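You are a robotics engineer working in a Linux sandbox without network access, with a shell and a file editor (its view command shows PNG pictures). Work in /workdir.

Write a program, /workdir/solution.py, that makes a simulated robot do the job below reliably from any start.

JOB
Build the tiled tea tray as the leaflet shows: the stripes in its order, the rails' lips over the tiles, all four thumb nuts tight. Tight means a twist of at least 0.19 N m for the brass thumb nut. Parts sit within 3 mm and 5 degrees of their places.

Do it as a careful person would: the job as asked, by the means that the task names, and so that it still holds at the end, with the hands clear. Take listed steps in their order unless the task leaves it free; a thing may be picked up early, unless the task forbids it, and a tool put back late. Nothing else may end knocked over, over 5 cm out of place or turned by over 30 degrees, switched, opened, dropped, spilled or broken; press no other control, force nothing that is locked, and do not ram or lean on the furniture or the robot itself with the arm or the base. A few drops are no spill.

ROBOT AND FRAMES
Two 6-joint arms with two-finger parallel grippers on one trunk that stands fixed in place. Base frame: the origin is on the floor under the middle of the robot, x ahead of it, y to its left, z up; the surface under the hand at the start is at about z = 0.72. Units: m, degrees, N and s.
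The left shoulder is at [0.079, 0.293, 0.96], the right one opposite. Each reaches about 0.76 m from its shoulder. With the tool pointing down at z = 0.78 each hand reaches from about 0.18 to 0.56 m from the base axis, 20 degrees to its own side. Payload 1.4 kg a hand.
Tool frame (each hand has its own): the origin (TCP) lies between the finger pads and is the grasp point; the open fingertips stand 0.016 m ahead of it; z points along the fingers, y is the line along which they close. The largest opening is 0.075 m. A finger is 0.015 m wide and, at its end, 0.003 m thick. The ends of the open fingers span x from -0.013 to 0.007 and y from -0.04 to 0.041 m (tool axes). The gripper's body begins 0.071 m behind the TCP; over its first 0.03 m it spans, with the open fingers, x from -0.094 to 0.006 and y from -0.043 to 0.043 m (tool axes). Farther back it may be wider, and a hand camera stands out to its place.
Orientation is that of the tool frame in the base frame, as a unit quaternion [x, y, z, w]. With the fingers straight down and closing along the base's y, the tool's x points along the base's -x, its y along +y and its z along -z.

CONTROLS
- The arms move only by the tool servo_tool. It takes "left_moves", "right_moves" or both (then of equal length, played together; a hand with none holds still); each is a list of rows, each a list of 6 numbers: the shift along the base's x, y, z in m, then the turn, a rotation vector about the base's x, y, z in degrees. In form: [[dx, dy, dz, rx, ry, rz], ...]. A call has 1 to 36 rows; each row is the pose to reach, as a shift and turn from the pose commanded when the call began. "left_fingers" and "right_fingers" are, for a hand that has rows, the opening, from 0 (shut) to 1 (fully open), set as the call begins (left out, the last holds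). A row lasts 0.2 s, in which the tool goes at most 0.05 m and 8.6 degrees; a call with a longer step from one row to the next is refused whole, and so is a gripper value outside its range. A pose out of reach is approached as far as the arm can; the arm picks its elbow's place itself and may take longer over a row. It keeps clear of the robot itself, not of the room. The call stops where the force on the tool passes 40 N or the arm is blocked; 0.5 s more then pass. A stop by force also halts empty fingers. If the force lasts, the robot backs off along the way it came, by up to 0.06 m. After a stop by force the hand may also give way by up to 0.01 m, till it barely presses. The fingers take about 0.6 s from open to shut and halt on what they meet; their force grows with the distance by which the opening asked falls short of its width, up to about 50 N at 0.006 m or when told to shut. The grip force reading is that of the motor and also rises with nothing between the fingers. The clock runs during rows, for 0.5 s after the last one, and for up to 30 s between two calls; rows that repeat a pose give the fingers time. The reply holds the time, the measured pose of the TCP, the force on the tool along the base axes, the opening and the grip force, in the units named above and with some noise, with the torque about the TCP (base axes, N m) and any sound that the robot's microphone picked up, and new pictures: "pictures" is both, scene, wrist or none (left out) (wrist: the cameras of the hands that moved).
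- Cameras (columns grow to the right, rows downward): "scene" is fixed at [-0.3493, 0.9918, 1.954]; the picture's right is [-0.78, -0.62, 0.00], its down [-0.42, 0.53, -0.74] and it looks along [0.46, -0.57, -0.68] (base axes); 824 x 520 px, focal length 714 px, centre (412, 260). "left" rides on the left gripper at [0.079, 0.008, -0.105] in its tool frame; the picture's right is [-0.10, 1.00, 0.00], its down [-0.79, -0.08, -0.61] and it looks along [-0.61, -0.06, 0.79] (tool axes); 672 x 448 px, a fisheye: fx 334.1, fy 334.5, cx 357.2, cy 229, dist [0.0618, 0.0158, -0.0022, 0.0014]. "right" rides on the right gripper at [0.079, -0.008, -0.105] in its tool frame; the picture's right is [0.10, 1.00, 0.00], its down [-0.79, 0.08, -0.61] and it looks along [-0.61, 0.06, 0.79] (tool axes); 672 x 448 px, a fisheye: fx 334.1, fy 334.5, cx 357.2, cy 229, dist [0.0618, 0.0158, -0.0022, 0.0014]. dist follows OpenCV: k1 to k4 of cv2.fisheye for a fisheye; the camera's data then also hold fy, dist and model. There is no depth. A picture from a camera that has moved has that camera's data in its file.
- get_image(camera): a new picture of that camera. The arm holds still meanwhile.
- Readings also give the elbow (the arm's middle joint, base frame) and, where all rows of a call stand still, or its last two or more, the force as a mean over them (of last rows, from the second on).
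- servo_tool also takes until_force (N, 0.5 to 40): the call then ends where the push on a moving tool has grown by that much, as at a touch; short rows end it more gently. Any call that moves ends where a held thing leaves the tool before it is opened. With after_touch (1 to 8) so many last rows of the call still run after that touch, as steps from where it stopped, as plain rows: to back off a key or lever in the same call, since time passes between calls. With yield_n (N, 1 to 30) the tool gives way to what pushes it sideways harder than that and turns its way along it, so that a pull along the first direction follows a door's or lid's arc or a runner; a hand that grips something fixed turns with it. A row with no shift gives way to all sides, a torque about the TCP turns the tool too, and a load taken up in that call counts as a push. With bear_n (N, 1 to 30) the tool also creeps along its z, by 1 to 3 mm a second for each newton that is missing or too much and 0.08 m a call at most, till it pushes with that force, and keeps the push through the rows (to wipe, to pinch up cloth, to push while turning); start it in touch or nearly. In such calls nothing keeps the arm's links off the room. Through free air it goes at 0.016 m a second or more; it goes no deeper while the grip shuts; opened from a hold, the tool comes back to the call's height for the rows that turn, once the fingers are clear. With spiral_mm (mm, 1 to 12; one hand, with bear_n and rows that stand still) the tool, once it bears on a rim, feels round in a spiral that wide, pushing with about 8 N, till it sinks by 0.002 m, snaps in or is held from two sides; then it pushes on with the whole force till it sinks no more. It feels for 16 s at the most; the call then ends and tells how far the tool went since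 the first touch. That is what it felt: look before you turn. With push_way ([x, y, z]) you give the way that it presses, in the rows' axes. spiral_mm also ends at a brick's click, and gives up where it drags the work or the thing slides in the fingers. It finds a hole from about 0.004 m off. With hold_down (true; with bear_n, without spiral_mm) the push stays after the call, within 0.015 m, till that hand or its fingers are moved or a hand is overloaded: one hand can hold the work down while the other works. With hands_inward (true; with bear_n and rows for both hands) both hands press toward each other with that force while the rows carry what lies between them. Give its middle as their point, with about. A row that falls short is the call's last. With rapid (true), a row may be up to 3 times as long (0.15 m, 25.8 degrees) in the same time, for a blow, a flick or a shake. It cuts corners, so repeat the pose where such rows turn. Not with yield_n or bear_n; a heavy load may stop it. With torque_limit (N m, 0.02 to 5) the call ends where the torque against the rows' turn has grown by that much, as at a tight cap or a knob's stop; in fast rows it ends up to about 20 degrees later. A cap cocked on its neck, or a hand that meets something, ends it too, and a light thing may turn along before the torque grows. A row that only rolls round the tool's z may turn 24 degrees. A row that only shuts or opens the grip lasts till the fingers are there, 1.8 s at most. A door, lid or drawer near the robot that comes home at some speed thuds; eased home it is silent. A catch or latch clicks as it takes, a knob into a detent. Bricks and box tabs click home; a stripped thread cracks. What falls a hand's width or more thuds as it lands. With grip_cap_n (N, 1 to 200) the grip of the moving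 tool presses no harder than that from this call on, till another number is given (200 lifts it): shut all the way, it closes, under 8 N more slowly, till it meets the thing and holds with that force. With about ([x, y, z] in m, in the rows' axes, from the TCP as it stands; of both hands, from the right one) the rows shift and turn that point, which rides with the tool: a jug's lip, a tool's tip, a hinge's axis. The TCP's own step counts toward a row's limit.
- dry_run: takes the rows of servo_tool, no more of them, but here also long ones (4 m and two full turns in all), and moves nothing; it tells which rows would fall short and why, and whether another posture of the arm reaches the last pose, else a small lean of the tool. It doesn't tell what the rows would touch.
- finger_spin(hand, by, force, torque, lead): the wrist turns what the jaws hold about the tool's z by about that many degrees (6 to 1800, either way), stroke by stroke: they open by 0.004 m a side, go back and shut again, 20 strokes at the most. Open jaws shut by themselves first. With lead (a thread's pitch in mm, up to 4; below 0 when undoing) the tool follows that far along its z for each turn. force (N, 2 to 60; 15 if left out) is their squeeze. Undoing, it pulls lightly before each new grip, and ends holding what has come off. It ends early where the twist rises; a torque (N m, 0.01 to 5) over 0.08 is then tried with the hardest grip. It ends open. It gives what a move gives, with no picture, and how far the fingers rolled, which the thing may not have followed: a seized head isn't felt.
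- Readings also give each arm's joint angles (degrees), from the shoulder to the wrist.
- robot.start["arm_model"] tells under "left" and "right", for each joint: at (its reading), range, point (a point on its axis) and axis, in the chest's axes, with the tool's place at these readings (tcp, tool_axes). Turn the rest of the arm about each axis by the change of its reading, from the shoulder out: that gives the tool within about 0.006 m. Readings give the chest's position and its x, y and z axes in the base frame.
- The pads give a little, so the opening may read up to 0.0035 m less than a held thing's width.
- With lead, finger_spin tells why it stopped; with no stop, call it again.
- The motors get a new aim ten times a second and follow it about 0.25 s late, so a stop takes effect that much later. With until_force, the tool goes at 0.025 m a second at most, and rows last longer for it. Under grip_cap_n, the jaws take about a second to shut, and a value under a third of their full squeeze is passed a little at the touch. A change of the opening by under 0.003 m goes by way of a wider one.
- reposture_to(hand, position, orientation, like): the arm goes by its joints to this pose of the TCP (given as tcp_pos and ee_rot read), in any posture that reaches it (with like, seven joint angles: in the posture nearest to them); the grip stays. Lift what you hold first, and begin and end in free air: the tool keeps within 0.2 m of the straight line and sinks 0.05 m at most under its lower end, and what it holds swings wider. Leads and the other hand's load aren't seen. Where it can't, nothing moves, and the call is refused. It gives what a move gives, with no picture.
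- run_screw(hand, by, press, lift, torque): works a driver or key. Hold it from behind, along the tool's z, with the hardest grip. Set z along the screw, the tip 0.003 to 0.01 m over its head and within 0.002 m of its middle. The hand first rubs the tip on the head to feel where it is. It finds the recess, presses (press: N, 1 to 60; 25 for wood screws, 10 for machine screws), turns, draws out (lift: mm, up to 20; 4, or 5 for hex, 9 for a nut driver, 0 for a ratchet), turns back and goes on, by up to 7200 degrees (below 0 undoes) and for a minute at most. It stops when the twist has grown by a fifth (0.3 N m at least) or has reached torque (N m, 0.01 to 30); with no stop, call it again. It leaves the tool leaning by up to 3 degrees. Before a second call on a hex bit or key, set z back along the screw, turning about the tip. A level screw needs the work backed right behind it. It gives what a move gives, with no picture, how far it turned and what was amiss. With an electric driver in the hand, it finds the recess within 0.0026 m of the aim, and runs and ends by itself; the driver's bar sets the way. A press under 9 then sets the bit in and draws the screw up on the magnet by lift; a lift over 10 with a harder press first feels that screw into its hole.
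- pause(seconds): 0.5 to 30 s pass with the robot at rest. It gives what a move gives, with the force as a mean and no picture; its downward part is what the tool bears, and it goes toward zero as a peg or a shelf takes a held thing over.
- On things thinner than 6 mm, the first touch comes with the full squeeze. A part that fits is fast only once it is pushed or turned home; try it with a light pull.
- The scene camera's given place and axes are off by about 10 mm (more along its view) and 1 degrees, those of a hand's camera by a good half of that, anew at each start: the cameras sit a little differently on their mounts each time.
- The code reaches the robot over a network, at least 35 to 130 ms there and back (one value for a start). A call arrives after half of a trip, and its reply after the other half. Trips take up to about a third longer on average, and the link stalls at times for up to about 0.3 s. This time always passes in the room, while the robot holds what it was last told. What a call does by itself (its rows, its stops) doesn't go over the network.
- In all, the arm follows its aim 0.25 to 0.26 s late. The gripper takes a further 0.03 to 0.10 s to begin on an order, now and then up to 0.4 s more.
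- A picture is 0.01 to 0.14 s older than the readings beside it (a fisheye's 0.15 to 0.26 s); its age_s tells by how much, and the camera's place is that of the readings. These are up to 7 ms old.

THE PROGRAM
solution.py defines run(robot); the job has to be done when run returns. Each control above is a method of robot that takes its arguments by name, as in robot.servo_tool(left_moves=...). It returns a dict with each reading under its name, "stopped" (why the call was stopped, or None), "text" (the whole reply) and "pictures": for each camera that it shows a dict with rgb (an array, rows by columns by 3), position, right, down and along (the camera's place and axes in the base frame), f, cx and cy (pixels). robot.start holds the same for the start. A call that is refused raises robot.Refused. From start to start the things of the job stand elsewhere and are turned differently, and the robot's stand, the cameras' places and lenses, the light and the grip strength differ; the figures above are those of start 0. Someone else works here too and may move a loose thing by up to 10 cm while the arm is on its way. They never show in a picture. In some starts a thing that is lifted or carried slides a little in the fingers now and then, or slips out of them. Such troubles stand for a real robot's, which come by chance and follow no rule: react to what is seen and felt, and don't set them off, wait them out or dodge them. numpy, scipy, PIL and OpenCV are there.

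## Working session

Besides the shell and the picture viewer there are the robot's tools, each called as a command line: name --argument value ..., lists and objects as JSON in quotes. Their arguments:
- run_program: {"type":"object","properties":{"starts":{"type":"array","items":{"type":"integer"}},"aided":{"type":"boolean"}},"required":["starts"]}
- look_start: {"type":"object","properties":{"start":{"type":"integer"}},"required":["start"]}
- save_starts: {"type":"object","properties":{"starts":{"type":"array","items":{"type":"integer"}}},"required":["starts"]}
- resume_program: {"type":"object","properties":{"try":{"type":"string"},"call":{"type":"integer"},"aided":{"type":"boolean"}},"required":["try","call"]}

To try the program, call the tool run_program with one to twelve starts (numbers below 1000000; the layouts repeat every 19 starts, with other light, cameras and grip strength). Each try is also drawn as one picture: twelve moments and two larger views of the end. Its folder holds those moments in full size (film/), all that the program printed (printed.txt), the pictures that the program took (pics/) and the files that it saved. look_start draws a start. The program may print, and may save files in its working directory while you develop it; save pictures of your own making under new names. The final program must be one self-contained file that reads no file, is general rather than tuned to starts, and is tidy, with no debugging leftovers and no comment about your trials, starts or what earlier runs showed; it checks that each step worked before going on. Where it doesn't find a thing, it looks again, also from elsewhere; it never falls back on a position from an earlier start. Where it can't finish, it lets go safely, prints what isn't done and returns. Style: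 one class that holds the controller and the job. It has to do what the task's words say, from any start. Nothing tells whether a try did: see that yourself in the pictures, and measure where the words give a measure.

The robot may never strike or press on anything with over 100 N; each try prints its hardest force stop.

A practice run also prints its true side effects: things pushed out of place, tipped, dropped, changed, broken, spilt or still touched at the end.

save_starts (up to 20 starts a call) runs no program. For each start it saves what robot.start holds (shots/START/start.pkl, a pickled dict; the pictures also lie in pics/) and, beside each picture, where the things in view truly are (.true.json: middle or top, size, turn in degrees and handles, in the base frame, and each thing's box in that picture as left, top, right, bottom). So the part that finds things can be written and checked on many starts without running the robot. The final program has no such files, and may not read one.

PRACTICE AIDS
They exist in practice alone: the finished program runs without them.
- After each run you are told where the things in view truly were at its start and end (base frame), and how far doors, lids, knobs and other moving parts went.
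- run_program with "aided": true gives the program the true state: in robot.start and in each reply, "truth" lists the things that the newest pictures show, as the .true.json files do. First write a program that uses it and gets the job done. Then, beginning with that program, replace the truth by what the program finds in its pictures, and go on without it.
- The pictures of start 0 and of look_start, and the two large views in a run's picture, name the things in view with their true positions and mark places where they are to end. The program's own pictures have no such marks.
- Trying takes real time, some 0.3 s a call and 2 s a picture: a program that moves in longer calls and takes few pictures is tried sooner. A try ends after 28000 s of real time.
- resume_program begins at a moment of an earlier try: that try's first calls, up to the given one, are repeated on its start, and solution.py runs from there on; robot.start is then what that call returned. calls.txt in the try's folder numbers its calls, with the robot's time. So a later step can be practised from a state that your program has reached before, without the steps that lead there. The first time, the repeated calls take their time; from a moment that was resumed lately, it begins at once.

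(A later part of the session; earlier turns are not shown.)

```bash
cd /workdir && cat src/g_handling.py
```

```text
    # ------------------------------------------------------------ looking

    def others(self, *parts):
        """Everything that the hand could meet, apart from those parts."""
        return without(self.things() + self.mats + self.clutter, *parts, *(arm.held for arm in self.arms.values()))

    def over_board(self, pose, margin=0.0):
        return (np.abs(apply(inverse(self.board.pose), pose[:3, 3])[:2]) < self.board.size[:2] / 2 + margin).all()

    def look(self, arm, reply=None, focus=None, at_board=None, firm=False):
        """Corrects the tool's pose on a picture, and measures the held part and the parts nearby.
        The focus is a part that may lie a few millimetres off; its merit is noted.  A firm look
        keeps close to the last one that wasn't, as it must where the hand's load hides much."""
        reply = reply or self.move(arm, rest=2, picture=True)
        old = self.tool(arm)  #dbg
        arm.fix = arm.sure_fix if firm else np.eye(4)
        view, tool = self.view_of(arm, reply), self.tool(arm)
        if arm.held:
            self.fit_held(arm, view)
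            mask_part(view, arm.held)
        if at_board is None:
            at_board = firm or self.over_board(focus.pose if focus else tool, 0.01)
        pivot = np.r_[tool[:2, 3], TABLE + 0.02]
        around = [thing for thing in without(self.things(), arm.held)
                  if norm(thing.pose[:3, 3] - pivot) < 0.2 + thing.size[0] / 2 + (thing is self.board)]
        near = [thing for thing in around if self.over_board(thing.pose) == at_board]
        anchors = [thing for thing in near if thing.play < 0.5 or not at_board]
        freedom = freedom_of(1, 1, 0.4, 0.12, 0.12, 0.15) if firm else freedom_of(2, 2, 1.2, 0.3, 0.3, 0.4)
        camera = movable(view, freedom, pivot)
        share = register(view, anchors, around, freedom, pivot, 8 if firm else 12)
        if at_board and not firm and share is not None:
            self.follow_board(view, camera[3], share, anchors, around, pivot)
        if focus:
            focus.merit = fit_loose([view], focus, self.others(focus), without(around, focus), 2.0, 12)
            settle_part(focus, self.others(focus))
        unsure = [part for part in near if part.play > 0]
        free = [movable(part, part_freedom(part)) for part in unsure]
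        polish([view], near, [camera, *free], without(around, *near), (2.0, 1.3, 1.0))
        for part, _, _, before in free:
            if part is not focus and (part.play < 0.5 or clearness([view], part, without(around, part)) < 0.5):
                part.pose = before
        arm.fix = view.pose @ inverse(true_tool(arm.foot, arm.errors, arm.read) @ arm.mount)
        arm.sure_fix = arm.sure_fix if firm else arm.fix
        if arm.held:
            arm.held.pose = self.tool(arm) @ arm.grip
        dbg_look(self, arm, view, old, focus, around, share, firm)  #dbg
        return view

    def follow_board(self, view, expected, share, anchors, around, pivot):
        """A view that is farther from its expected pose than the arm errs means that the board has slid."""
        if share < 0.45:
            wide = Record(**dict(vars(view), pose=expected))
            better = register(wide, anchors, around, freedom_of(6, 6, 1.2, 0.3, 0.3, 2), pivot, 30) or 0.0
            dbg('wide register', share, better)  #dbg
            if better > max(share + 0.12, 0.45):
                view.pose, share = wide.pose, better
        if share < 0.3:
            self.lost = self.board
            raise RuntimeError('the board is not where it was')
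        step = difference(expected, view.pose, pivot) * (1, 1, 0, 0, 0, 1)
        if share > 0.5 and (norm(step[:2]) > 0.004 or abs(step[5]) > DEG):
            dbg('board slid', mmdeg(step))  #dbg
            slide = nudged(np.eye(4), 0.8 * step, pivot)
            view.pose = slide @ view.pose
            self.shift_board(slide)

    def shift_board(self, motion):
        """Notes that the board has moved, with all that lies on it."""
        for thing in [thing for thing in self.things() if self.over_board(thing.pose)]:
            thing.pose = motion @ thing.pose

    def fit_held(self, arm, view):
        """Measures how the held part sits in the fingers: as it was gripped, or else as it has slid."""
        part, tool = arm.held, self.tool(arm)
        pivot, turns, tries = apply(tool, (0, 0, TIP - 0.003)), part.kind != 'nut', []
        for grip, slide, swing, reach in ((arm.first_grip, 1.2, 1.0, 9), (arm.grip, 5.0, 5.0, 24)):
            part.pose = tool @ grip
            shift_to_edges([view], part, [], freedom_of(slide, 0.3, 0.4 * slide, 0, swing, 0.4 * turns, axes=part.pose), reach, pivot)
            freedom = freedom_of(1.2, 0.3, 0.5, 0.2, 0.8, 0.4 * turns, axes=part.pose)
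            polish([view], [part], [movable(part, freedom, pivot)])
            tries.append((clearness([view], part, []) - 0.08 * len(tries), part.pose))
            if tries[0][0] > 0.65:
                break
        part.merit, part.pose = max(tries, key=lambda attempt: attempt[0])
        arm.grip = inverse(tool) @ part.pose

    # ------------------------------------------------------------ planning

    def strain(self, arm, part, pose, grips, opening=None, turns=None):
        """What each grip costs the arm on the part at that pose (infinite where it can't be had), and
        the best turn of the part for it.  With an opening, the hand must also stay clear of things."""
        turns = symmetries(part) if turns is None else turns
        tools = upright(part, pose) @ turns[:, None] @ grips
        room = np.minimum(self.room(arm, tools), self.room(arm, raised(tools, HOVER)) + 3 * DEG)
        joints = joints_for(arm.foot, arm.errors, tools)[0]
        costs = np.where(room > 1.5 * DEG, np.maximum(1 - room / (12 * DEG), 0) * 2 + (joints[..., 5] / 2) ** 2, np.inf)
        if part.kind == 'nut':
            costs += 12 * np.abs(tools[..., :3, 1] @ pose[:3, 2])
        if opening is not None:
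            open_to = np.isfinite(costs)
            costs[open_to] += np.where(hand_clear(tools[open_to], opening, self.others(part)), 0, np.inf)
        return costs.min(0), turns[costs.argmin(0)]

    def carries(self, arm, part, start, goal, grips, careful=True):
        """The cheapest way for the arm to take the part from one pose to another, or None."""
        opening = grip_width(part) + 2 * PLAY if careful else None
        costs, turns = self.strain(arm, part, start, grips.poses, opening)
        good = np.flatnonzero(np.isfinite(costs))
        if not len(good):
            return None
        more, last = self.strain(arm, part, goal, grips.ends[good], opening and opening - PLAY)
        total = grips.costs[good] + costs[good] + more
        best = total.argmin()
        if np.isinf(total[best]):
            return None
        return Record(arm=arm, cost=total[best], turn=turns[good[best]], grip=grips.poses[good[best]], last=last[best])

    def cheapest(self, part, start, goal, grips, careful=True):
        plans = [self.carries(arm, part, start, goal, grips, careful) for arm in self.workers]
        return min(filter(None, plans), key=lambda plan: plan.cost, default=None)

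    def staging_spots(self, part):
        """Level poses on the board where the part may be put down for a new grip."""
        things, spots = self.others(part), []
        yaws = (0,) if part.kind == 'nut' else np.arange(0, 2 * np.pi / len(symmetries(part)), 15 * DEG)
        for u, v, yaw in itertools.product(np.arange(-0.1, 0.11, 0.025), (-0.035, 0, 0.035), yaws):
            spot = level_spot(part, *apply(self.board.pose, (u, v, 0))[:2], yaw_of(self.board.pose) + yaw, things)
            if spot is not None and spot[2, 3] < TABLE + FLOOR + TILE_HEIGHT + 0.002:
                spots.append(spot)
        return spots

    def plan_carry(self, part, goal):
        """The next carry on the part's way to the goal: there at once, or to a spot for a new grip."""
        grips = grips_on(part)
        square = Record(poses=grips.poses[grips.square], costs=grips.costs[grips.square])
        square.ends = np.array([dip(pose) @ pose for pose in square.poses]) if part.kind == 'tile' else square.poses
        direct = None if leans(part) else self.cheapest(part, part.pose, goal, square)
        if direct:
            direct.spot = None
            if direct.cost < 4.5:
                return direct
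        opening = grip_width(part) + 2 * PLAY
        costs = np.min([self.strain(arm, part, part.pose, grips.poses, opening)[0] for arm in self.workers], 0) + grips.costs
        order = np.argsort(costs)[:min(np.isfinite(costs).sum(), 80)]
        if not len(order):
            return None
        first, routes = Record(poses=grips.poses[order], ends=grips.poses[order], costs=grips.costs[order]), []
        for spot in self.staging_spots(part):
            legs = [self.cheapest(part, part.pose, spot, first, False), self.cheapest(part, spot, goal, square, False)]
            if all(legs):
                routes.append((legs[0].cost + legs[1].cost + 6 * norm((spot - self.board.pose)[:2, 3]), spot))
        for cost, spot in sorted(routes, key=lambda route: route[0])[:20]:
            if direct and direct.cost < cost + 2.5:
                break
            plan = self.cheapest(part, part.pose, spot, first)
            if plan and self.cheapest(part, spot, goal, square):
                plan.spot = spot
                return plan
        return direct

    # ------------------------------------------------------------ picking and putting

    def hover(self, part, plan):
        """Brings the open hand over the part and measures it.  Tells whether the plan still holds."""
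        before, goal = part.pose, raised(upright(part, part.pose) @ plan.turn @ plan.grip, HOVER)
        self.look(plan.arm, self.travel(plan.arm, goal, gap=grip_width(part) + 2 * PLAY, rest=3, picture=True), part)
        if part.merit < 0.35:
            self.lost = part
            raise RuntimeError(f'the {part.kind} is not where it was')
        step = difference(part.pose, before)
        if part.kind == 'nut':
            return norm(step[:3]) < 0.007 and (plan.spot is not None or not leans(part))
        return norm(step[:3]) < 0.007 and norm(step[3:]) < 8 * DEG

    def pick(self, part, plan):
        """Grips the part below the hand as planned, and lifts it clear."""
        part.pose = upright(part, part.pose)
        arm, width, grasp = plan.arm, grip_width(part), part.pose @ plan.turn @ plan.grip
        self.move(arm, raised(grasp, 0.012), grasp, pace=0.4, rest=2)
        for _ in range(3):
            step = difference(grasp, self.tool(arm))
            if norm(step[:2]) < 0.0015 and abs(step[2]) < 0.0006:
                break
            self.correct(arm, grasp)
        self.move(arm, gap=0, rest=3)
        dbg('gripped', name_of(part), 'gap', arm.gap / MM, 'of', width / MM)  #dbg
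        if not width - 0.004 < arm.gap < width + 0.012:
            self.lost = part
            raise RuntimeError(f'the fingers missed the {part.kind}')
        planned = inverse(plan.turn @ plan.grip)
        arm.first_grip = nudged(planned, difference(inverse(self.tool(arm)) @ part.pose, planned) * (1, 0, 1, 0, 1, 0))
        arm.held, arm.grip, arm.picked_at, part.place, part.play = part, arm.first_grip, self.tool(arm), None, 1.5
        self.move(arm, raised(self.tool(arm), 0.015), pace=0.25)

    def offer(self, arm, place, height=0.0):
        """The tool's pose that holds the part so high over a place on the board."""
        return raised(self.board.pose @ place @ inverse(arm.grip), height)

    def miss(self, part, place, height=0.0):
        """How far a part is from so high over its place: shifts and turns along its own axes."""
        return difference(inverse(raised(self.board.pose @ place, height)) @ part.pose, np.eye(4))

    def bring(self, arm, place, height):
        """Carries the held part to so high over the place, and looks."""
        self.look(arm, self.travel(arm, self.offer(arm, place, height), rest=3, picture=True), at_board=True)
        if arm.held.merit < 0.25:
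            raise RuntimeError(f'the {arm.held.kind} sits askew in the fingers')

    def hold_at(self, arm, place, height, pace=0.3):
        """Takes the held part a short way, to so high over the place, and looks."""
        self.look(arm, self.move(arm, self.offer(arm, place, height), pace=pace, rest=3, picture=True), firm=True)

    def line_up(self, arm, place, height, tolerances, tries=6):
        """Brings the held part from nearly to just so high over the place: along, across and up."""
        lever = arm.held.size[0] / 2 * (arm.held.kind != 'nut')
        for index in range(tries):
            off = np.abs(self.miss(arm.held, place, height))
            dbg('line_up', mmdeg(self.miss(arm.held, place, height)))  #dbg
            if (off[:3] + lever * np.array([0, 0.7 * off[5], 0.5 * off[4]]) < np.multiply(tolerances, MM + index * MM / 7)).all():
                return
            self.look(arm, self.correct(arm, self.offer(arm, place, height), picture=True), firm=True)

    def release(self, arm, place, play=PLAY, rise=HOVER):
        """Lets go over the place, lifts the hand and measures where the part has come to lie."""
        part, arm.held = arm.held, None
        self.move(arm, gap=grip_width(part) + 2 * play, rest=2)
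        part.pose = flat_pose(*part.pose[:2, 3], TABLE + place[2, 3], yaw_of(part.pose))
        here = self.tool(arm)
        reply = self.move(arm, raised(here, 0.008), self.lifted(arm, here, here[2, 3] + rise), pace=0.5, rest=3, picture=True)
        self.look(arm, reply, part, at_board=True)

    def stage(self, arm, place):
        """Lays the held part down on the board; it is let go a little higher if its pose is in doubt."""
        self.look(arm, self.travel(arm, self.offer(arm, place, 0.018), rest=3, picture=True), at_board=True)
        doubt = arm.held.kind == 'nut' or arm.held.merit < 0.3 or self.room(arm, self.offer(arm, place)) < 0
        if doubt:
            arm.grip = arm.first_grip
        self.move(arm, self.offer(arm, place, 0.003 if doubt else 0.0005), pace=0.2, rest=2, may_stop=True)
        self.release(arm, place)

    def advance(self, part, place, height):
        """One step toward holding the part so high over its place on the board.  If it is the last,
        returns the arm and the place, turned as the part will lie."""
        plan = self.plan_carry(part, raised(self.board.pose @ place, height))
        if plan and self.hover(part, plan):
            dbg_plan(part, plan)  #dbg
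            turn = plan.last @ inverse(plan.turn)
            self.pick(part, plan)
            if plan.spot is None:
                return plan.arm, place @ turn
            self.stage(plan.arm, inverse(self.board.pose) @ plan.spot @ turn)
        elif not plan and not self.rake(part):
            around = apply(part.pose, footprint(part, 0.035))
            in_the_way = [other for other in self.parts if other.place is None and other.kind == part.kind
                          and self.remoteness(other) < self.remoteness(part) and ground_height(around, [other]).max() > TABLE]
            if not in_the_way:
                self.lost = part
                raise RuntimeError(f'the {part.kind} is out of reach')
            holding = self.advance(in_the_way[0], place, height)
            if holding:
                self.put_aside(holding[0])
        return None

    def fetch(self, name, place, height=0.0):
        """Gets a part of that kind and colour into a hand, as advance() tells it."""
        for _ in range(10):
            holding = self.advance(self.choose(*name), place, height)
            if holding:
                return holding
        raise RuntimeError(f'no grip on the {name[0]} serves')

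    # ------------------------------------------------------------ pushing

    def ease(self, part, pose, grips):
        """How far from its limits an arm stays in the best grip that it has room for on the part there."""
        tools = (upright(part, pose) @ symmetries(part)[:, None] @ grips).reshape(-1, 4, 4)
        room = np.max([self.room(arm, tools) for arm in self.workers], 0)
        best = np.argsort(-room)[:150]
        clear = hand_clear(tools[best], grip_width(part) + 2 * PLAY, self.others(part))
        return min(room[best[clear]].max(initial=-np.pi), 20 * DEG)

    def rake(self, part):
        """Makes the first of one or two pushes after which the part can be gripped, if there are such."""
        grips, things = grips_on(part).poses, self.others(part)
        needed = max(self.ease(part, part.pose, grips), 0) + 2 * DEG
        firsts = [push for push in pushes_on(part, part.pose, things) if self.plan_push(part, *push.stroke)]
        for routes in (([first] for first in firsts),
                       ([first, second] for first in firsts for second in pushes_on(part, first.pose, things))):
            rated = [(self.ease(part, route[-1].pose, grips) - sum(0.5 * push.stroke[2] for push in route), route)
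                     for route in routes]
            for merit, route in sorted(rated, key=lambda pair: -pair[0]):
                if merit > needed and self.plan_push(part, *route[-1].stroke):
                    dbg('RAKE', name_of(part), where(part.pose), 'ease', merit / DEG, *[where(push.pose) for push in route])  #dbg
                    self.push(part, *route[0].stroke)
                    part.pose = route[0].pose
                    self.find_again(part)
                    return True
        return False

    def plan_push(self, part, point, way, distance, tip_height):
        """The cheapest arm and tool pose with which to push the part from that point, or None."""
        poses, costs = push_poses(part, point, way, tip_height)
        path = [rigid(way * along + UP * up) for along, up in ((-PLAY, 0), (distance, 0), (distance / 2, 0), (-PLAY, 0.016))]
        plans = []
        for arm in self.workers:
            room = np.min([self.room(arm, shift @ poses) for shift in path], 0)
            total = np.where(room > DEG, costs + 2 * np.maximum(1 - room / (12 * DEG), 0), np.inf)
            good = np.argsort(total)[:min(40, np.isfinite(total).sum())]
            for shift in path[:3]:
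                good = good[hand_clear(shift @ poses[good], 0.0, self.others(part))]
            plans += [Record(arm=arm, pose=poses[index], cost=total[index]) for index in good[:1]]
        return min(plans, key=lambda plan: plan.cost, default=None)

    def push(self, part, point, way, distance, tip_height):
        """Pushes a part with the shut fingers; the point is on its upper edge."""
        plan = self.plan_push(part, point, way, distance, tip_height)
        if plan is None:
            raise RuntimeError(f'the fingers can not get at the {part.kind}')
        arm, seen = plan.arm, part.pose
        dbg('PUSH', name_of(part), arm.side, point * 1000, way, distance / MM, 'cost', plan.cost)  #dbg

        def at(along, up=0.0):
            moved = (apply(part.pose @ inverse(seen), point) - point) * (1, 1, 0)
            return rigid(moved + way * along + UP * up) @ plan.pose

        self.look(arm, self.travel(arm, at(-PLAY, 0.016), gap=0, rest=3, picture=True), part)
        self.move(arm, at(-PLAY), pace=0.25, rest=2)
        self.correct(arm, at(-PLAY))
        self.move(arm, at(distance), pace=0.15, rest=2)
        for _ in range(3):
            if difference(at(distance), self.tool(arm))[:3] @ way > MM:
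                self.correct(arm, at(distance))
        self.move(arm, at(distance - 0.004), at(distance - 0.006, 0.016), pace=0.3)
```

```bash
cd /workdir && cat src/h_job.py src/z_dev.py
```

```text
    # ------------------------------------------------------------ finding lost things

    def views_of(self, place, distance, yaws=(-30, 30), at_board=None):
        """Looks at a place from different sides."""
        arm, views = self.nearest_arm(rigid(place)), []
        for yaw in yaws:
            goal = self.viewpoint(arm, place, yaw * DEG, 12 * DEG, distance)
            if goal is not None:
                reply = self.travel(arm, goal, gap=0, rest=3, picture=True)
                views.append(self.look(arm, reply, at_board=at_board))
        return views

    def search(self, name, near=None):
        """Looks for a missing part: where it was last, then all over the table."""
        way = -1 if name[0] == 'tile' else 1
        places = [] if near is None else [np.r_[near[:2], TABLE]]
        places += list(apply(self.board.pose, [(side * u, v, 0) for side in (way, -way) for u, v in (
            (0.33, -0.08), (0.1, 0.2), (0.3, 0.2), (0.44, 0.04), (0.28, 0.06), (0.08, -0.07))]))
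        for place in places:
            views = self.views_of(place, 0.24, at_board=self.over_board(rigid(place), 0.03))
            if views:
                plan = plan_view(views, rigid(place), (0.24, 0.24))
                self.parts += find_parts(views, plan, self.missing(), self.things(), self.mats)
            dbg('scan', place * 1000, 'missing', self.missing())  #dbg
            dbg_save(self, 'scan', views, place)  #dbg
            if name not in self.missing():
                return
        raise RuntimeError(f'a {name[0]} is not to be found')

    def find_again(self, part):
        self.parts = without(self.parts, part)
        self.search((part.kind, part.colour), part.pose[:3, 3])

    def find_board_again(self):
        """Finds the board, with all that lies on it, after it has been moved."""
        arm = self.nearest_arm(self.board.pose)
        views = [self.develop(shot) for shot in self.photograph(arm, [((0, 0), yaw, 10, 0.33) for yaw in (-35, 35)], None)]
        load = [thing for thing in self.things() if thing is not arm.held and self.over_board(thing.pose)]
        motion = find_moved(views, self.board, load)
        dbg('board again', motion is not None and mmdeg(difference(motion @ self.board.pose, self.board.pose)))  #dbg
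        if motion is None:
            raise RuntimeError('the board is not to be found')
        self.shift_board(motion)

    def put_aside(self, arm):
        """Lays the held part on the board, where the arm gets at most easily."""
        part = arm.held
        if part.kind == 'nut' or part.merit < 0.3:
            arm.grip = arm.first_grip
        spots = [spot @ turn for spot in self.staging_spots(part) for turn in symmetries(part)]
        tools = np.array(spots).reshape(-1, 4, 4) @ inverse(arm.grip)
        room = self.room(arm, tools)
        best = np.argsort(-room)[:min(60, (room > 0).sum())]
        best = best[hand_clear(tools[best], grip_width(part) + 2 * PLAY, self.others())]
        if len(best):
            self.stage(arm, inverse(self.board.pose) @ spots[best[0]])
        else:
            self.put_back(arm)

    def put_back(self, arm):
        """Lays the held part down where it was picked up."""
        self.travel(arm, raised(arm.picked_at, 0.003), rest=3, may_stop=True)
        arm.held = None
        self.withdraw(arm)

    def withdraw(self, arm):
        """Lifts the hand clear, with its load if it still has one."""
        if arm.held and arm.gap < grip_width(arm.held) - 0.006:
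            self.lost, arm.held = arm.held, None
        if not arm.parked:
            self.move(arm, gap=0 if arm.held else arm.gap + 0.008, rest=3, grip_cap_n=200, may_stop=True)
            self.move(arm, self.lifted(arm, self.tool(arm), self.safe_height(arm)), pace=0.3)

    def recover(self):
        """After a mishap: lifts and empties the hands, and finds again what fell or was not in its place."""
        for arm in self.workers:
            self.withdraw(arm)
        lost, self.lost = self.lost, None
        if lost is self.board:
            self.find_board_again()
        for arm in self.workers:
            if arm.held:
                self.put_aside(arm)
        if lost and lost is not self.board:
            self.find_again(lost)

    # ------------------------------------------------------------ the tiles

    def fitted(self, kind):
        return [part for part in self.parts if part.kind == kind and part.place is not None]

    def part_at(self, kind, place):
        """The part that has been fitted at the place, or None."""
        return next((part for part in self.fitted(kind) if norm((part.place - place)[:3, 3]) < MM), None)

    def choose(self, kind, colour):
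        """The loose part of that kind that lies highest, or else nearest to an arm."""
        while True:
            parts = [part for part in self.parts if (part.kind, part.colour) == (kind, colour) and part.place is None]
            if parts:
                return min(parts, key=lambda part: self.remoteness(part) - (part.pose[2, 3] > TABLE + FLOOR - MM))
            self.search((kind, colour))

    def inspect(self, parts, spots):
        """Measures parts from two sides of each spot on the board, their heights and tilts too."""
        views = sum((self.views_of(apply(self.board.pose, spot), 0.2, (-35, 35), True) for spot in spots), [])
        near = [thing for thing in self.things() if self.over_board(thing.pose)]
        for part in parts:
            part.merit = fit_seated(views, part, without(near, part))
        free = [movable(view, freedom_of(1, 1, 1, 0.3, 0.3, 0.3), self.board.pose[:3, 3]) for view in views]
        free += [movable(part, seated_freedom(part)) for part in parts]
        polish(views, near, free, widths=(2, 1.3, 1))
        for part in parts:
            part.merit = clearness(views, part, without(near, part))
            dbg('INSPECT', name_of(part), part.merit, mmdeg(self.miss(part, part.place)))  #dbg
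        dbg_save(self, 'inspect', views)  #dbg

    def insert(self, arm, place):
        """No finger fits between two tiles.  So the tile comes down pitched and beside its neighbour,
        slides to its place, and is set against the pocket's far wall; let go, its near end drops in."""
        tile, far = arm.held, -np.sign(inverse(arm.grip)[0, 0])
        crowding = [apply(inverse(self.board.pose) @ other.pose, footprint(other))[:, 0].max()
                    - (place[0, 3] - tile.size[1] / 2) for other in self.fitted('tile')]
        aside, high = 0.0035 + max([0.0] + crowding), 0.0048

        def pitched(ahead, right=0.0):
            return rigid((right, 0, 0)) @ place @ rigid((far * ahead, 0, 0)) @ dip(inverse(arm.grip))

        def far_end():
            """How far the tile's far lower edge is beyond the pocket's wall, and how high over its floor."""
            x, _, z = apply(inverse(self.board.pose @ place) @ tile.pose, (far * TILE_LENGTH / 2, 0, 0))
            return far * x - TILE_LENGTH / 2 - MM, z

        self.bring(arm, pitched(-0.004, aside), 0.018)
        self.look(arm, self.move(arm, self.offer(arm, pitched(-0.004, aside), high), pace=0.3, rest=3, picture=True), at_board=True)
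        for _ in range(3):
            self.line_up(arm, pitched(-0.004), high, (1.5, 0.7, 1.6))
            for _ in range(5):
                if far_end()[1] > 0.0008:
                    self.correct(arm, self.offer(arm, pitched(-0.004), -MM))
                    dbg('down', np.array(far_end()) / MM)  #dbg
            ahead = far * (self.board.pose @ place)[:3, 0] * (0.002 - far_end()[0])
            commands = [rigid(ahead * k / 4) @ arm.command for k in (1, 2, 3, 4, 4)]
            self.look(arm, self.servo(arm, commands, picture=True), firm=True)
            self.line_up(arm, pitched(0.001), 0.0003, (1.4, 0.9, 1.8), 3)
            dbg('insert', mmdeg(self.miss(tile, pitched(0.001))), np.array(far_end()) / MM)  #dbg
            if far_end()[0] < 0.0014:
                break
        tile.place = place
        self.release(arm, place, 0.003)

    def lay_tile(self, index):
        """Lays a tile in its place, and has a closer look at it unless it plainly lies well."""
        tile = self.part_at('tile', stripe_place(index))
        if tile is None:
            arm, place = self.fetch(('tile', STRIPES[index]), stripe_place(index))
            tile = arm.held
            self.insert(arm, place)
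            off, tile.play = self.miss(tile, tile.place), 0.8
            dbg('TILE', index, 'merit', tile.merit, mmdeg(off))  #dbg
            if tile.merit > 0.62 and (np.abs(off[:2]) < (0.002, 0.0016)).all() and tile.pose[2, 2] > 1 - 1e-9:
                return
        self.seat_tiles([tile], [tile.place[:3, 3]])

    def seat_tiles(self, tiles, spots):
        """Sees that the tiles lie flat in the pocket, and pushes down those that ride on an edge."""
        for _ in range(4):
            self.inspect(tiles, spots)
            for tile in tiles:
                if tile.merit < 0.4 or np.abs(self.miss(tile, tile.place)[:2]).max() > 0.012:
                    self.lost = tile
                    raise RuntimeError('a tile is not in its place')
            riding = [tile for tile in tiles if highest_side(tile)[2] > TABLE + FLOOR + 0.002]
            for tile in without(tiles, *riding):
                tile.pose = flat_pose(*tile.pose[:2, 3], TABLE + FLOOR, yaw_of(tile.pose))
            if not riding:
                return
            for tile in riding:
                foot = highest_side(tile)
                way = unit((tile.pose[:3, 3] - foot) * (1, 1, 0))
                below = ground_height(foot - np.outer((0.002, 0.005, 0.008), way), self.others(tile)).max()
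                distance = np.clip(difference(self.board.pose @ tile.place, tile.pose)[:3] @ way, MM, 0.01)
                self.push(tile, foot + TILE_HEIGHT * tile.pose[:3, 2], way, distance + 0.002, below + 0.0025)
                tile.pose = rigid(0.7 * distance * way) @ flat_pose(*tile.pose[:2, 3], TABLE + FLOOR, yaw_of(tile.pose))
        raise RuntimeError('a tile does not lie flat')

    def check_tiles(self):
        tiles = self.fitted('tile')
        self.seat_tiles(tiles, [(-0.07, 0, FLOOR), (0.07, 0, FLOOR)])
        for tile in tiles:
            tile.play = 0.15

    # ------------------------------------------------------------ the rails, bars and nuts

    def hole_heights(self, part, place):
        """How high the part's holes are over their seats."""
        holes = np.outer(HOLES[part.kind], (1, 0, 0))
        return (apply(part.pose, holes) - apply(self.board.pose @ place, holes))[:, 2]

    def find_studs(self, arm, place, top, depths):
        """Lets the held part down where its holes most likely meet the studs, till all go over them
        to those depths.  Each miss tells more of where they are.  The studs' tips are top over the seat."""
        part, errors = arm.held, possible_errors(inverse(arm.grip))
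        odds = np.ones(len(errors))
        for _ in range(10):
            options = errors[:300]
            along, across, turn = -options[(chances(part, errors - options[:, None], 0.5 * MM).prod(-1) @ odds).argmax()]
            aim = place @ flat_pose(along, across, 0, turn)
            self.hold_at(arm, aim, top + 0.004)
            self.line_up(arm, aim, top + 0.004, (0.7, 0.7, 1.4))
            for depth in depths:
                self.hold_at(arm, aim, top - depth, 0.07)
                over = self.hole_heights(part, place) < top - 0.4 * depth
                dbg('PECK', part.kind, 'aim', np.r_[along / MM, across / MM, turn / DEG], 'at', mmdeg(self.miss(part, place, top)),  #dbg
                    'ends', (self.hole_heights(part, place) - top) / MM, over)  #dbg
                if not over.all():
                    break
            else:
                return aim
            likely = chances(part, errors + self.miss(part, place)[[0, 1, 5]], 0.4 * MM)
            odds *= (0.1 + np.where(over, likely, 1 - likely)).prod(-1)
        raise RuntimeError(f'the {part.kind} does not go over its studs')

    def thread(self, kind, place):
        """Lowers a rail or a bar over its two studs."""
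        part = self.part_at(kind, place)
        if part is None:
            arm, place = self.fetch((kind, None), place)
            part, top = arm.held, STUD_TOP - place[2, 3]
            self.bring(arm, rigid(-0.025 * unit(place[:3, 3] * (1, 1, 0))) @ place, top + 0.012)
            aim = self.find_studs(arm, place, top, (0.009, top / 2 + 0.003))
            self.move(arm, self.offer(arm, aim, 0.004), pace=0.1, rest=2)
            part.place = place
            self.release(arm, place, rise=0.04)
            dbg('THREAD end', part.merit, mmdeg(self.miss(part, place)))  #dbg
        self.inspect([part], apply(part.place, np.outer(HOLES[kind], (0.85, 0, 0))))
        off = self.miss(part, part.place)
        if part.merit < 0.35 or norm(off[:2]) > 0.003 or self.hole_heights(part, part.place).max() > 0.003:
            self.lost = part if part.merit < 0.35 else None
            part.place = None
            raise RuntimeError(f'the {kind} is not seated')
        part.pose, part.play = flat_pose(*part.pose[:2, 3], TABLE + place[2, 3], yaw_of(part.pose)), 0.3

    def set_nut(self, place):
        """Puts a nut on its stud.  A touch beside the hole first tells just how high the stud's tip is."""
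        top = STUD_TOP - place[2, 3]
        arm, place = self.fetch(('nut', None), place, top)
        nut = arm.held
        self.bring(arm, place, top + 0.018)
        beside = place @ rigid(0.0052 * unit(arm.grip[1, :3] * (1, 1, 0)))
        self.hold_at(arm, beside, top + 0.004)
        self.hold_at(arm, beside, top - 0.0045, 0.07)
        felt = self.hole_heights(nut, place)[0]
        dbg('NUT reference', (felt - top) / MM, mmdeg(self.miss(nut, beside, top)))  #dbg
        self.move(arm, self.offer(arm, beside, top + 0.004), pace=0.2)
        self.find_studs(arm, place, np.clip(felt, top - 0.0025, top + 0.0025), (0.008,))
        arm.held, nut.place, nut.play = None, place, 0.6
        nut.pose = raised(self.board.pose @ place, self.hole_heights(nut, place)[0] + top - felt)
        self.move(arm, gap=grip_width(nut) + 2 * PLAY, rest=2)

    def plan_stroke(self, nut):
        """The arm, and its grips in the order of the turn, for the longest stroke round the nut."""
        plans = []
        for arm, tilt in itertools.product(self.workers, (15, 8, 22, 0, 30, -8, -15)):
            outward = nut.pose[:2, 3] - arm.foot[:2, 3]
            yaws = np.arctan2(outward[1], outward[0]) - yaw_of(nut.pose) + np.linspace(80, -80, 17) * DEG
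            grips = np.array([nut_grip(yaw, tilt * DEG) for yaw in yaws])
            tools = self.board.pose @ nut.place @ grips
            good = self.room(arm, tools) > 5 * DEG
            good[good] = hand_clear(tools[good], grip_width(nut) + 0.009, self.others(nut))
            plans.append(Record(arm=arm, grips=grips[longest_run(good)], tilt=tilt))
        plan = max(plans, key=lambda plan: len(plan.grips) - abs(plan.tilt - 14) / 8 + 2 * (not plan.arm.parked))
        if len(plan.grips) < 3:
            raise RuntimeError('the nut is out of reach')
        dbg('STROKE', plan.arm.side, plan.tilt, len(plan.grips))  #dbg
        return plan.arm, plan.grips

    def swing(self, arm, nut, goal, gap, **options):
        """Sets the fingers, then takes the hand quickly round the nut to that grip."""
        turn = wrap(yaw_of(nut.pose @ goal) - yaw_of(self.tool(arm)))
        count = int(abs(turn) / (20 * DEG)) + 1
        commands = [self.reading_for(arm, nut.pose @ about(2, turn * (index / count - 1)) @ goal) for index in range(count + 1)]
        return self.servo(arm, [arm.command] * 2 + commands + commands[-1:], gap, rapid=True, **options)

    def gauge_nut(self, arm, nut, reply):
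        """How high the nut on its stud still is over its seat."""
        view = self.look(arm, reply, at_board=True)
        height = self.hole_heights(nut, nut.place)[0]
        nut.merit = clearness([view], nut, [])
        dbg('NUT', nut.merit, mmdeg(self.miss(nut, nut.place))[:3])  #dbg
        nut.pose = raised(self.board.pose @ nut.place, max(height, 0))
        return height

    def twist(self, arm, nut):
        """Turns the hand a step clockwise round the nut.  Returns the torque that it then bears."""
        pivot = self.read_point(arm, nut.pose[:3, 3])
        commands = [nudged(arm.command, np.r_[0, 0, 0, -angle * DEG * UP], pivot) for angle in (3, 6, 6, 6)]
        return self.servo(arm, commands)[f'{arm.side}_moment'][2]

    def twist_tight(self, arm, nut, grips):
        """Turns the nut step by step with a firm grip.  Tells whether it takes enough torque: once
        with the whole margin, or steadily with half of it while the fingers slip."""
        start = nut.pose @ grips[max(len(grips) // 2 - 4, 0)]
        self.move(arm, start, rest=2)
        self.correct(arm, start)
        idle, spare = np.clip(self.twist(arm, nut), 0.03, 0.12), [-TIGHT]
        self.move(arm, gap=0, grip_cap_n=40, rest=4)
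        while len(spare) < min(11, 1.6 * len(grips) - 1) and spare[-1] < TWIST_MARGIN:
            spare.append(self.twist(arm, nut) - idle - TIGHT)
        dbg('TWIST idle', idle, np.array(spare[1:]) * 100 + 19)  #dbg
        self.move(arm, gap=grip_width(nut) + 0.008, grip_cap_n=200, rest=3)
        return spare[-1] >= TWIST_MARGIN or min(spare[-4:]) > TWIST_MARGIN / 2

    def run_down(self, arm, nut, grips):
        """Spins the nut with a light grip till it resists or sinks no more, then twists it tight."""
        heights, resists = [], False
        for _ in range(MOST_STROKES):
            reply = self.swing(arm, nut, grips[0], grip_width(nut) + 0.008, picture=True)
            heights.append(self.gauge_nut(arm, nut, reply))
            stalled = len(heights) > 4 and np.mean(heights[-5:-3]) - np.mean(heights[-2:]) < 0.0003
            if (resists or stalled) and heights[-1] < 0.004:
                resists = False
                if self.twist_tight(arm, nut, grips):
                    return
                heights = heights[-1:]
            else:
                goal = raised(grips[-1], -0.0015 * (len(heights) < 4 and heights[-1] > 0.005))
                resists = self.swing(arm, nut, goal, 0.018, grip_cap_n=16, torque_limit=0.1, may_stop=True)['stopped']
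        raise RuntimeError('a nut does not get tight')

    def screw(self, place):
        """Sets a nut on its stud and turns it tight."""
        if self.part_at('nut', place) is None:
            self.set_nut(place)
        nut = self.part_at('nut', place)
        arm, grips = self.plan_stroke(nut)
        middle = grips[len(grips) // 2]
        reply = self.travel(arm, raised(nut.pose @ middle, 0.016), gap=grip_width(nut) + 2 * PLAY, rest=3, picture=True)
        self.gauge_nut(arm, nut, reply)
        if nut.merit < 0.3:
            self.lost = nut
            raise RuntimeError('a nut has left its stud')
        self.move(arm, nut.pose @ middle, pace=0.3)
        self.run_down(arm, nut, grips)
        self.gauge_nut(arm, nut, self.move(arm, raised(self.tool(arm), HOVER), pace=0.4, rest=3, picture=True))
        nut.play = 0.3

    # ------------------------------------------------------------ the job

    def steps(self):
        """The leaflet's steps: what each one is, and the method and arguments that do it."""
        steps = [('the survey of the kit', self.survey)]
        steps += [(f'tile {index + 1}', self.lay_tile, index) for index in range(len(STRIPES))]
        steps += [('the check of the tiles', self.check_tiles)]
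        steps += [(f'the {name} rail', self.thread, 'rail', flat_pose(0, v * STUD_V, FRAME_TOP, np.pi * (v > 0)))
                  for name, v in (('front', -1), ('back', 1))]
        steps += [(f'the {name} bar', self.thread, 'bar', flat_pose(u * STUD_U, 0, FRAME_TOP + RAIL_HEIGHT, np.pi / 2))
                  for name, u in (('left', -1), ('right', 1))]
        seats = [flat_pose(u, v, FRAME_TOP + RAIL_HEIGHT + BAR_HEIGHT, 0) for u, v in STUDS]
        return steps + [(f'nut {index + 1}', self.screw, seat) for index, seat in enumerate(seats)]

    def persist(self, step, *arguments):
        """Does a step, and again after each mishap, up to a limit.  Returns the last mishap if all fail."""
        mishap = None
        for _ in range(ATTEMPTS):
            try:
                if mishap:
                    self.recover()
                step(*arguments)
                return None
            except (RuntimeError, self.robot.Refused) as error:
                dbg('TROUBLE', error)  #dbg
                mishap = error
        return mishap

    def retire(self, arm):
        """Lays down what the hand still holds, and takes it out of the way."""
        self.withdraw(arm)
        if arm.held:
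            self.put_back(arm)
        self.park(arm)

    def build(self):
        """Does the job, or as much of it as can be done, and ends with the hands empty and clear."""
        steps = self.steps()
        for index, (_, *step) in enumerate(steps):
            dbg('STEP', index, _)  #dbg
            dbg_save(self, 'step%d' % index)  #dbg
            mishap = self.persist(*step)
            if mishap:
                print(f'Gave up, as {mishap}.  Not done:', ', '.join(name for name, *_ in steps[index:]))
                break
        else:
            print('The tray is built.')
        for arm in self.workers:
            self.lost = None
            if self.persist(self.retire, arm):
                print(f'The {arm.side} hand could not be taken out of the way.')


def run(robot):
    TrayBuilder(robot).build()


# ---- development harness
import pickle as _pk, time as _tm, os as _os, traceback as _tb
np.set_printoptions(suppress=True, precision=1, linewidth=200)
_S = Record(calls=0, t=0.0, log=None, live=False, truth=None, wall=_tm.time())
RESUME = None
MAIN = None


def _fmt(a):
    if isinstance(a, (float, np.floating)): return '%.2f' % a
    if isinstance(a, np.ndarray) and a.dtype.kind == 'f': return '[' + ' '.join('%.1f' % v for v in a.ravel()) + ']'
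    return str(a)


def dbg(*a):
    line = '%4d %6.1f ' % (_S.calls, _S.t) + ' '.join(_fmt(x) for x in a)
    if _S.live: _S.log.write(line + '\n'); _S.log.flush()
    elif _S.log: print(line)


def mmdeg(step): return np.asarray(step) / np.repeat([MM, DEG], 3)
def name_of(p): return p.kind + '-' + p.colour if getattr(p, 'colour', None) else p.kind
def where(p): return np.r_[p[:3, 3] * 1000, yaw_of(p) / DEG]


def dbg_servo(self, arm, reply):
    dbg('   .', arm.side[0], where(arm.read @ DOWN), 'lag', mmdeg(difference(arm.read, arm.command)), 'F', arm.force, 'Mz %.2f' % reply[arm.side + '_moment'][2], 'G %.0f' % reply[arm.side + '_finger_force'], 'gap %.1f' % (arm.gap * 1000),
        reply['stopped'] or '', 'OOR' if 'out of reach' in reply['text'] else '', 'PIC' if reply.get('pictures') else '',
        [l for l in reply['text'].split('\n') if 'sound' in l.lower() or 'hear' in l.lower()] or '')


def dbg_plan(part, plan):
    g = plan.grip @ DOWN
    dbg('PLAN', name_of(part), where(part.pose), plan.arm.side, 'cost', plan.cost, 'off', plan.grip[0, 3] / MM, 'rot', cv2.Rodrigues(g[:3, :3])[0].ravel() / DEG,
        'spot', None if plan.spot is None else where(plan.spot))


def _carry_on(self, indices):
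    for index in indices:
        name, *step = self.steps()[index]
        dbg('STEP', index, name); dbg_save(self, 'step%d' % index)
        m = self.persist(*step)
        if m: raise m
TrayBuilder.carry_on = _carry_on


def dbg_look(self, arm, view, old, focus, near, share, firm):
    tool = self.tool(arm); raw = true_tool(arm.foot, arm.errors, arm.read)
    msg = ['firm' if firm else 'look', mmdeg(difference(tool, old)), 'fix', mmdeg(difference(tool, raw)), 'share', share]
    if focus: msg += ['focus', focus.merit, where(focus.pose), 'tilt', np.arccos(min(focus.pose[2, 2], 1)) / DEG]
    if arm.held:
        g = inverse(arm.grip)
        msg += ['held', arm.held.merit, g[:3, 3] / MM, cv2.Rodrigues((g @ about(2, np.pi * (g[0, 0] > 0)) @ DOWN)[:3, :3])[0].ravel() / DEG]
    dbg(*msg)
    if _S.live:
        with open('looks.pkl', 'ab') as f:
            _pk.dump((_S.calls, arm.side, view.pose, arm.wood, tool, arm.gap, [(t.kind, t.colour, t.pose) for t in self.things()]), f)


def dbg_fit(m): dbg('fit rms', len(m), np.sqrt((mmdeg(m) ** 2).mean(0)) * 10, '(x0.1)')


def dbg_save(self, name, *extra):
    if _S.live:
        _os.makedirs('st', exist_ok=True)
        state = {k: v for k, v in vars(self).items() if k != 'robot'}
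        _pk.dump((_S.calls, state, extra), open('st/%04d_%s.pkl' % (_S.calls, name), 'wb'))


class _Spy:
    def __init__(self, robot):
        self.r, self.start, self.Refused = robot, robot.start, robot.Refused
        self.f = open('replies.pkl', 'wb')
        self.keep('start', {}, robot.start)

    def keep(self, name, k, r):
        slim = dict(r)
        slim['pictures'] = {c: dict(p, rgb=cv2.imencode('.png', np.asarray(p['rgb']), [cv2.IMWRITE_PNG_COMPRESSION, 1])[1]) for c, p in (r.get('pictures') or {}).items()}
        _pk.dump((_S.calls, name, k, slim), self.f); self.f.flush()
        _S.t = r.get('t', _S.t)
        if r.get('truth'): _S.truth = r['truth']

    def __getattr__(self, name):
        def call(**k):
            r = getattr(self.r, name)(**k)
            _S.calls += 1
            self.keep(name, k, r)
            return r
        return call


def run(robot):
    _S.live, _S.log, _S.wall = True, open('log.txt', 'w'), _tm.time()
    cv2.setNumThreads(1)
    if RESUME:
        _S.calls, state, _ = _pk.load(open(RESUME, 'rb'))
        b = TrayBuilder.__new__(TrayBuilder)
        vars(b).update(state)
        b.robot = _Spy(robot)
    else:
        b = TrayBuilder(_Spy(robot))
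    try:
        (MAIN or TrayBuilder.build)(b)
    except Exception:
        dbg(_tb.format_exc()); print(_tb.format_exc()[-600:])
    dbg_save(b, 'end')
    print('calls', _S.calls, 't', _S.t, 'wall', round(_tm.time() - _S.wall), 'cpu', round(_tm.process_time()))
```

```bash
cd /workdir && cat w/l.sh; cat w/v.py | head -60; for s in 95 96 97 98 99 100 101 102 103 104 105 106; do echo "== $s"; grep -E "TROUBLE|STEP (0|1|13|18|21) " runs/015_start$s/log.txt | awk '{printf "%s | ", $0} END {print ""}' | sed 's/  */ /g' | cut -c1-700; done
```

```text
# l.sh RUN from to
awk -v a=$2 -v b=$3 '$1>=a && $1<=b' /workdir/runs/$1/log.txt | sed -E 's/^ *([0-9]+) +[0-9.]+ +/\1 /; s/-0\.0/0/g; s/0\.0/0/g; s/ +/ /g' | cut -c1-${4:-175}
"python w/v.py run call[:x0,y0,w,h] ... [-s scale] [-n]  -> w/a.png"
from lib import *
def looks(run):
    out={}; f=open(rundir(run)+'/looks.pkl','rb')
    while True:
        try: r=pickle.load(f); out[r[0]]=r
        except EOFError: return out
def look_view(run,n,R=None,L=None):
    R=R or replies(run,[n]); L=L or looks(run)
    _,side,pose,wood,tool,gap,things=L[n]
    view=make_view(R[n][2]['pictures'][side],pose,wood); mask_hand(view,tool,gap)
    return view,[make_part(k,c,p) for k,c,p in things],tool
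if __name__=='__main__':
    a=sys.argv[1:]; scale=1.4; plain='-n' in a; cols=2
    if plain: a.remove('-n')
    if '-s' in a: i=a.index('-s'); scale=float(a[i+1]); del a[i:i+2]
    if '-c' in a: i=a.index('-c'); cols=int(a[i+1]); del a[i:i+2]
    ims=[]; run=None
    for c in a:
        if 'start' in c: run=c; continue
        n=int(c.split(':')[0]); R=replies(run,[n]); L=looks(run) if os.path.exists(rundir(run)+'/looks.pkl') else {}
        if n in L:
            view,parts,tool=look_view(run,n,R,L); im=draw(view,[] if plain else parts,scale,mask=False,gain=120)
        else: im=cv2.resize(list(R[n][2]['pictures'].values())[0]['rgb'][...,::-1],None,fx=scale,fy=scale,interpolation=cv2.INTER_CUBIC)
        if ':' in c:
            x,y,w,h=[int(int(v)*scale) for v in c.split(':')[1].split(',')]; im=im[y:y+h,x:x+w]
        im=np.ascontiguousarray(im); cv2.putText(im,str(n),(5,20),0,.7,(255,0,255),2); ims.append(im)
    cv2.imwrite('w/a.png',mont(ims,min(cols,len(ims))))
== 95
 0 0.0 STEP 0 the survey of the kit | 28 110.5 STEP 1 tile 1 | 164 425.9 TROUBLE the tile is not where it was | 182 488.8 TROUBLE the tile is not where it was | 191 524.9 TROUBLE the tile is not where it was | 200 560.9 TROUBLE the tile is not where it was | 209 597.9 TROUBLE the tile is not where it was | 218 636.0 TROUBLE the tile is not where it was | 237 705.3 TROUBLE the tile is not where it was | 
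== 96
 0 0.0 STEP 0 the survey of the kit | 20 78.8 STEP 1 tile 1 | 231 592.6 TROUBLE the tile is not where it was | 261 707.3 TROUBLE the tile is not where it was | 281 797.3 TROUBLE the tile is out of reach | 301 890.4 TROUBLE the tile is out of reach | 321 989.6 TROUBLE the tile is out of reach | 341 1088.8 TROUBLE the tile is out of reach | 361 1183.8 TROUBLE the tile is out of reach | 
== 97
 0 0.0 STEP 0 the survey of the kit | 28 110.8 STEP 1 tile 1 | 170 462.2 TROUBLE a tile is not to be found | 190 552.6 TROUBLE the tile is out of reach | 220 686.6 TROUBLE a tile is not to be found | 248 812.8 TROUBLE a tile is not to be found | 276 938.0 TROUBLE a tile is not to be found | 298 1041.6 TROUBLE the tile is out of reach | 320 1152.8 TROUBLE the tile is out of reach | 
== 98
 0 0.0 STEP 0 the survey of the kit | 28 110.7 STEP 1 tile 1 | 230 492.8 STEP 13 the check of the tiles | 332 785.9 STEP 18 nut 1 | 516 1321.1 STEP 21 nut 4 | 522 1342.4 TROUBLE the fingers missed the nut | 538 1391.2 TROUBLE the nut is not where it was | 543 1409.0 TROUBLE the nut is not where it was | 558 1454.5 TROUBLE the nut is not where it was | 564 1480.1 TROUBLE the nut is not where it was | 570 1500.5 TROUBLE the nut is not where it was | 601 1625.5 TROUBLE a nut is not to be found | 
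== 99
 0 0.0 STEP 0 the survey of the kit | 28 112.5 STEP 1 tile 1 | 221 484.8 STEP 13 the check of the tiles | 287 677.4 TROUBLE a place is out of the right hand's reach | 288 679.1 TROUBLE a place is out of the right hand's reach | 289 680.3 TROUBLE a place is out of the right hand's reach | 290 681.5 TROUBLE a place is out of the right hand's reach | 291 682.7 TROUBLE a place is out of the right hand's reach | 292 683.9 TROUBLE a place is out of the right hand's reach | 293 685.1 TROUBLE a place is out of the right hand's reach | 294 686.4 TROUBLE a place is out of the right hand's reach | 295 687.6 TROUBLE a place is out of the right hand's reach | 296 688.9 TROUBLE a place is out of the right
== 100
 0 0.0 STEP 0 the survey of the kit | 28 112.0 STEP 1 tile 1 | 216 507.8 STEP 13 the check of the tiles | 313 795.6 STEP 18 nut 1 | 510 1402.0 STEP 21 nut 4 | 
== 101
 0 0.0 STEP 0 the survey of the kit | 28 110.8 STEP 1 tile 1 | 154 370.8 TROUBLE the tile is not where it was | 217 487.1 STEP 13 the check of the tiles | 273 655.6 TROUBLE the rail is not seated | 333 820.9 STEP 18 nut 1 | 515 1353.7 STEP 21 nut 4 | 
== 102
 0 0.0 STEP 0 the survey of the kit | 28 111.7 STEP 1 tile 1 | 157 362.4 TROUBLE the tile sits askew in the fingers | 238 522.4 STEP 13 the check of the tiles | 315 757.6 TROUBLE a place is out of the right hand's reach | 316 759.4 TROUBLE a place is out of the right hand's reach | 317 760.7 TROUBLE a place is out of the right hand's reach | 318 761.9 TROUBLE a place is out of the right hand's reach | 319 763.0 TROUBLE a place is out of the right hand's reach | 320 764.2 TROUBLE a place is out of the right hand's reach | 321 765.4 TROUBLE a place is out of the right hand's reach | 322 766.6 TROUBLE a place is out of the right hand's reach | 323 767.8 TROUBLE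 a place is out of the right hand'
== 103
 0 0.0 STEP 0 the survey of the kit | 28 110.5 STEP 1 tile 1 | 235 507.7 STEP 13 the check of the tiles | 333 801.3 TROUBLE the bar is not where it was | 364 952.9 TROUBLE a bar is not to be found | 394 1098.7 TROUBLE a bar is not to be found | 424 1234.7 TROUBLE a bar is not to be found | 449 1354.4 TROUBLE the bar is not where it was | 473 1468.9 TROUBLE the bar is out of reach | 500 1593.9 TROUBLE the bar is not where it was | 
== 104
 0 0.0 STEP 0 the survey of the kit | 28 112.2 STEP 1 tile 1 | 183 438.0 TROUBLE the board is not where it was | 262 614.7 STEP 13 the check of the tiles | 269 659.3 TROUBLE the rail is not where it was | 339 893.5 TROUBLE the rail is not seated | 429 1063.6 TROUBLE the rail does not go over its studs | 435 1089.7 TROUBLE the rail is not where it was | 451 1182.2 TROUBLE the rail is not where it was | 457 1204.9 TROUBLE the rail is not where it was | 462 1224.8 TROUBLE the rail is not where it was | 507 1360.0 TROUBLE the bar is not where it was | 510 1364.1 TROUBLE the right hand was stopped | 511 1365.5 TROUBLE a place is out of the right hand's reach | 513 1368.3 TROUBLE the right hand wa
== 105
 0 0.0 STEP 0 the survey of the kit | 28 110.3 STEP 1 tile 1 | 215 485.0 TROUBLE the tile is not where it was | 278 633.4 STEP 13 the check of the tiles | 351 861.9 TROUBLE the bar is not seated | 354 868.8 TROUBLE the bar is not where it was | 405 1072.5 TROUBLE the bar is not seated | 450 1226.1 TROUBLE the bar is not seated | 489 1334.0 STEP 18 nut 1 | 500 1370.8 TROUBLE the nut is not where it was | 607 1648.4 TROUBLE the board is not where it was | 609 1651.8 TROUBLE the left hand was stopped | 620 1696.2 TROUBLE the board is not where it was | 631 1739.7 TROUBLE the board is not where it was | 634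 1744.2 TROUBLE the left hand was stopped | 657 1819.9 TROUBLE the board is not where it w
== 106
 0 0.0 STEP 0 the survey of the kit | 28 110.7 STEP 1 tile 1 | 183 428.2 TROUBLE the left hand was stopped | 189 450.5 TROUBLE the tile is not where it was | 196 479.8 TROUBLE the tile is not where it was | 203 509.0 TROUBLE the tile is not where it was | 210 538.5 TROUBLE the tile is not where it was | 217 567.2 TROUBLE the tile is not where it was | 224 596.5 TROUBLE the tile is not where it was | 
```

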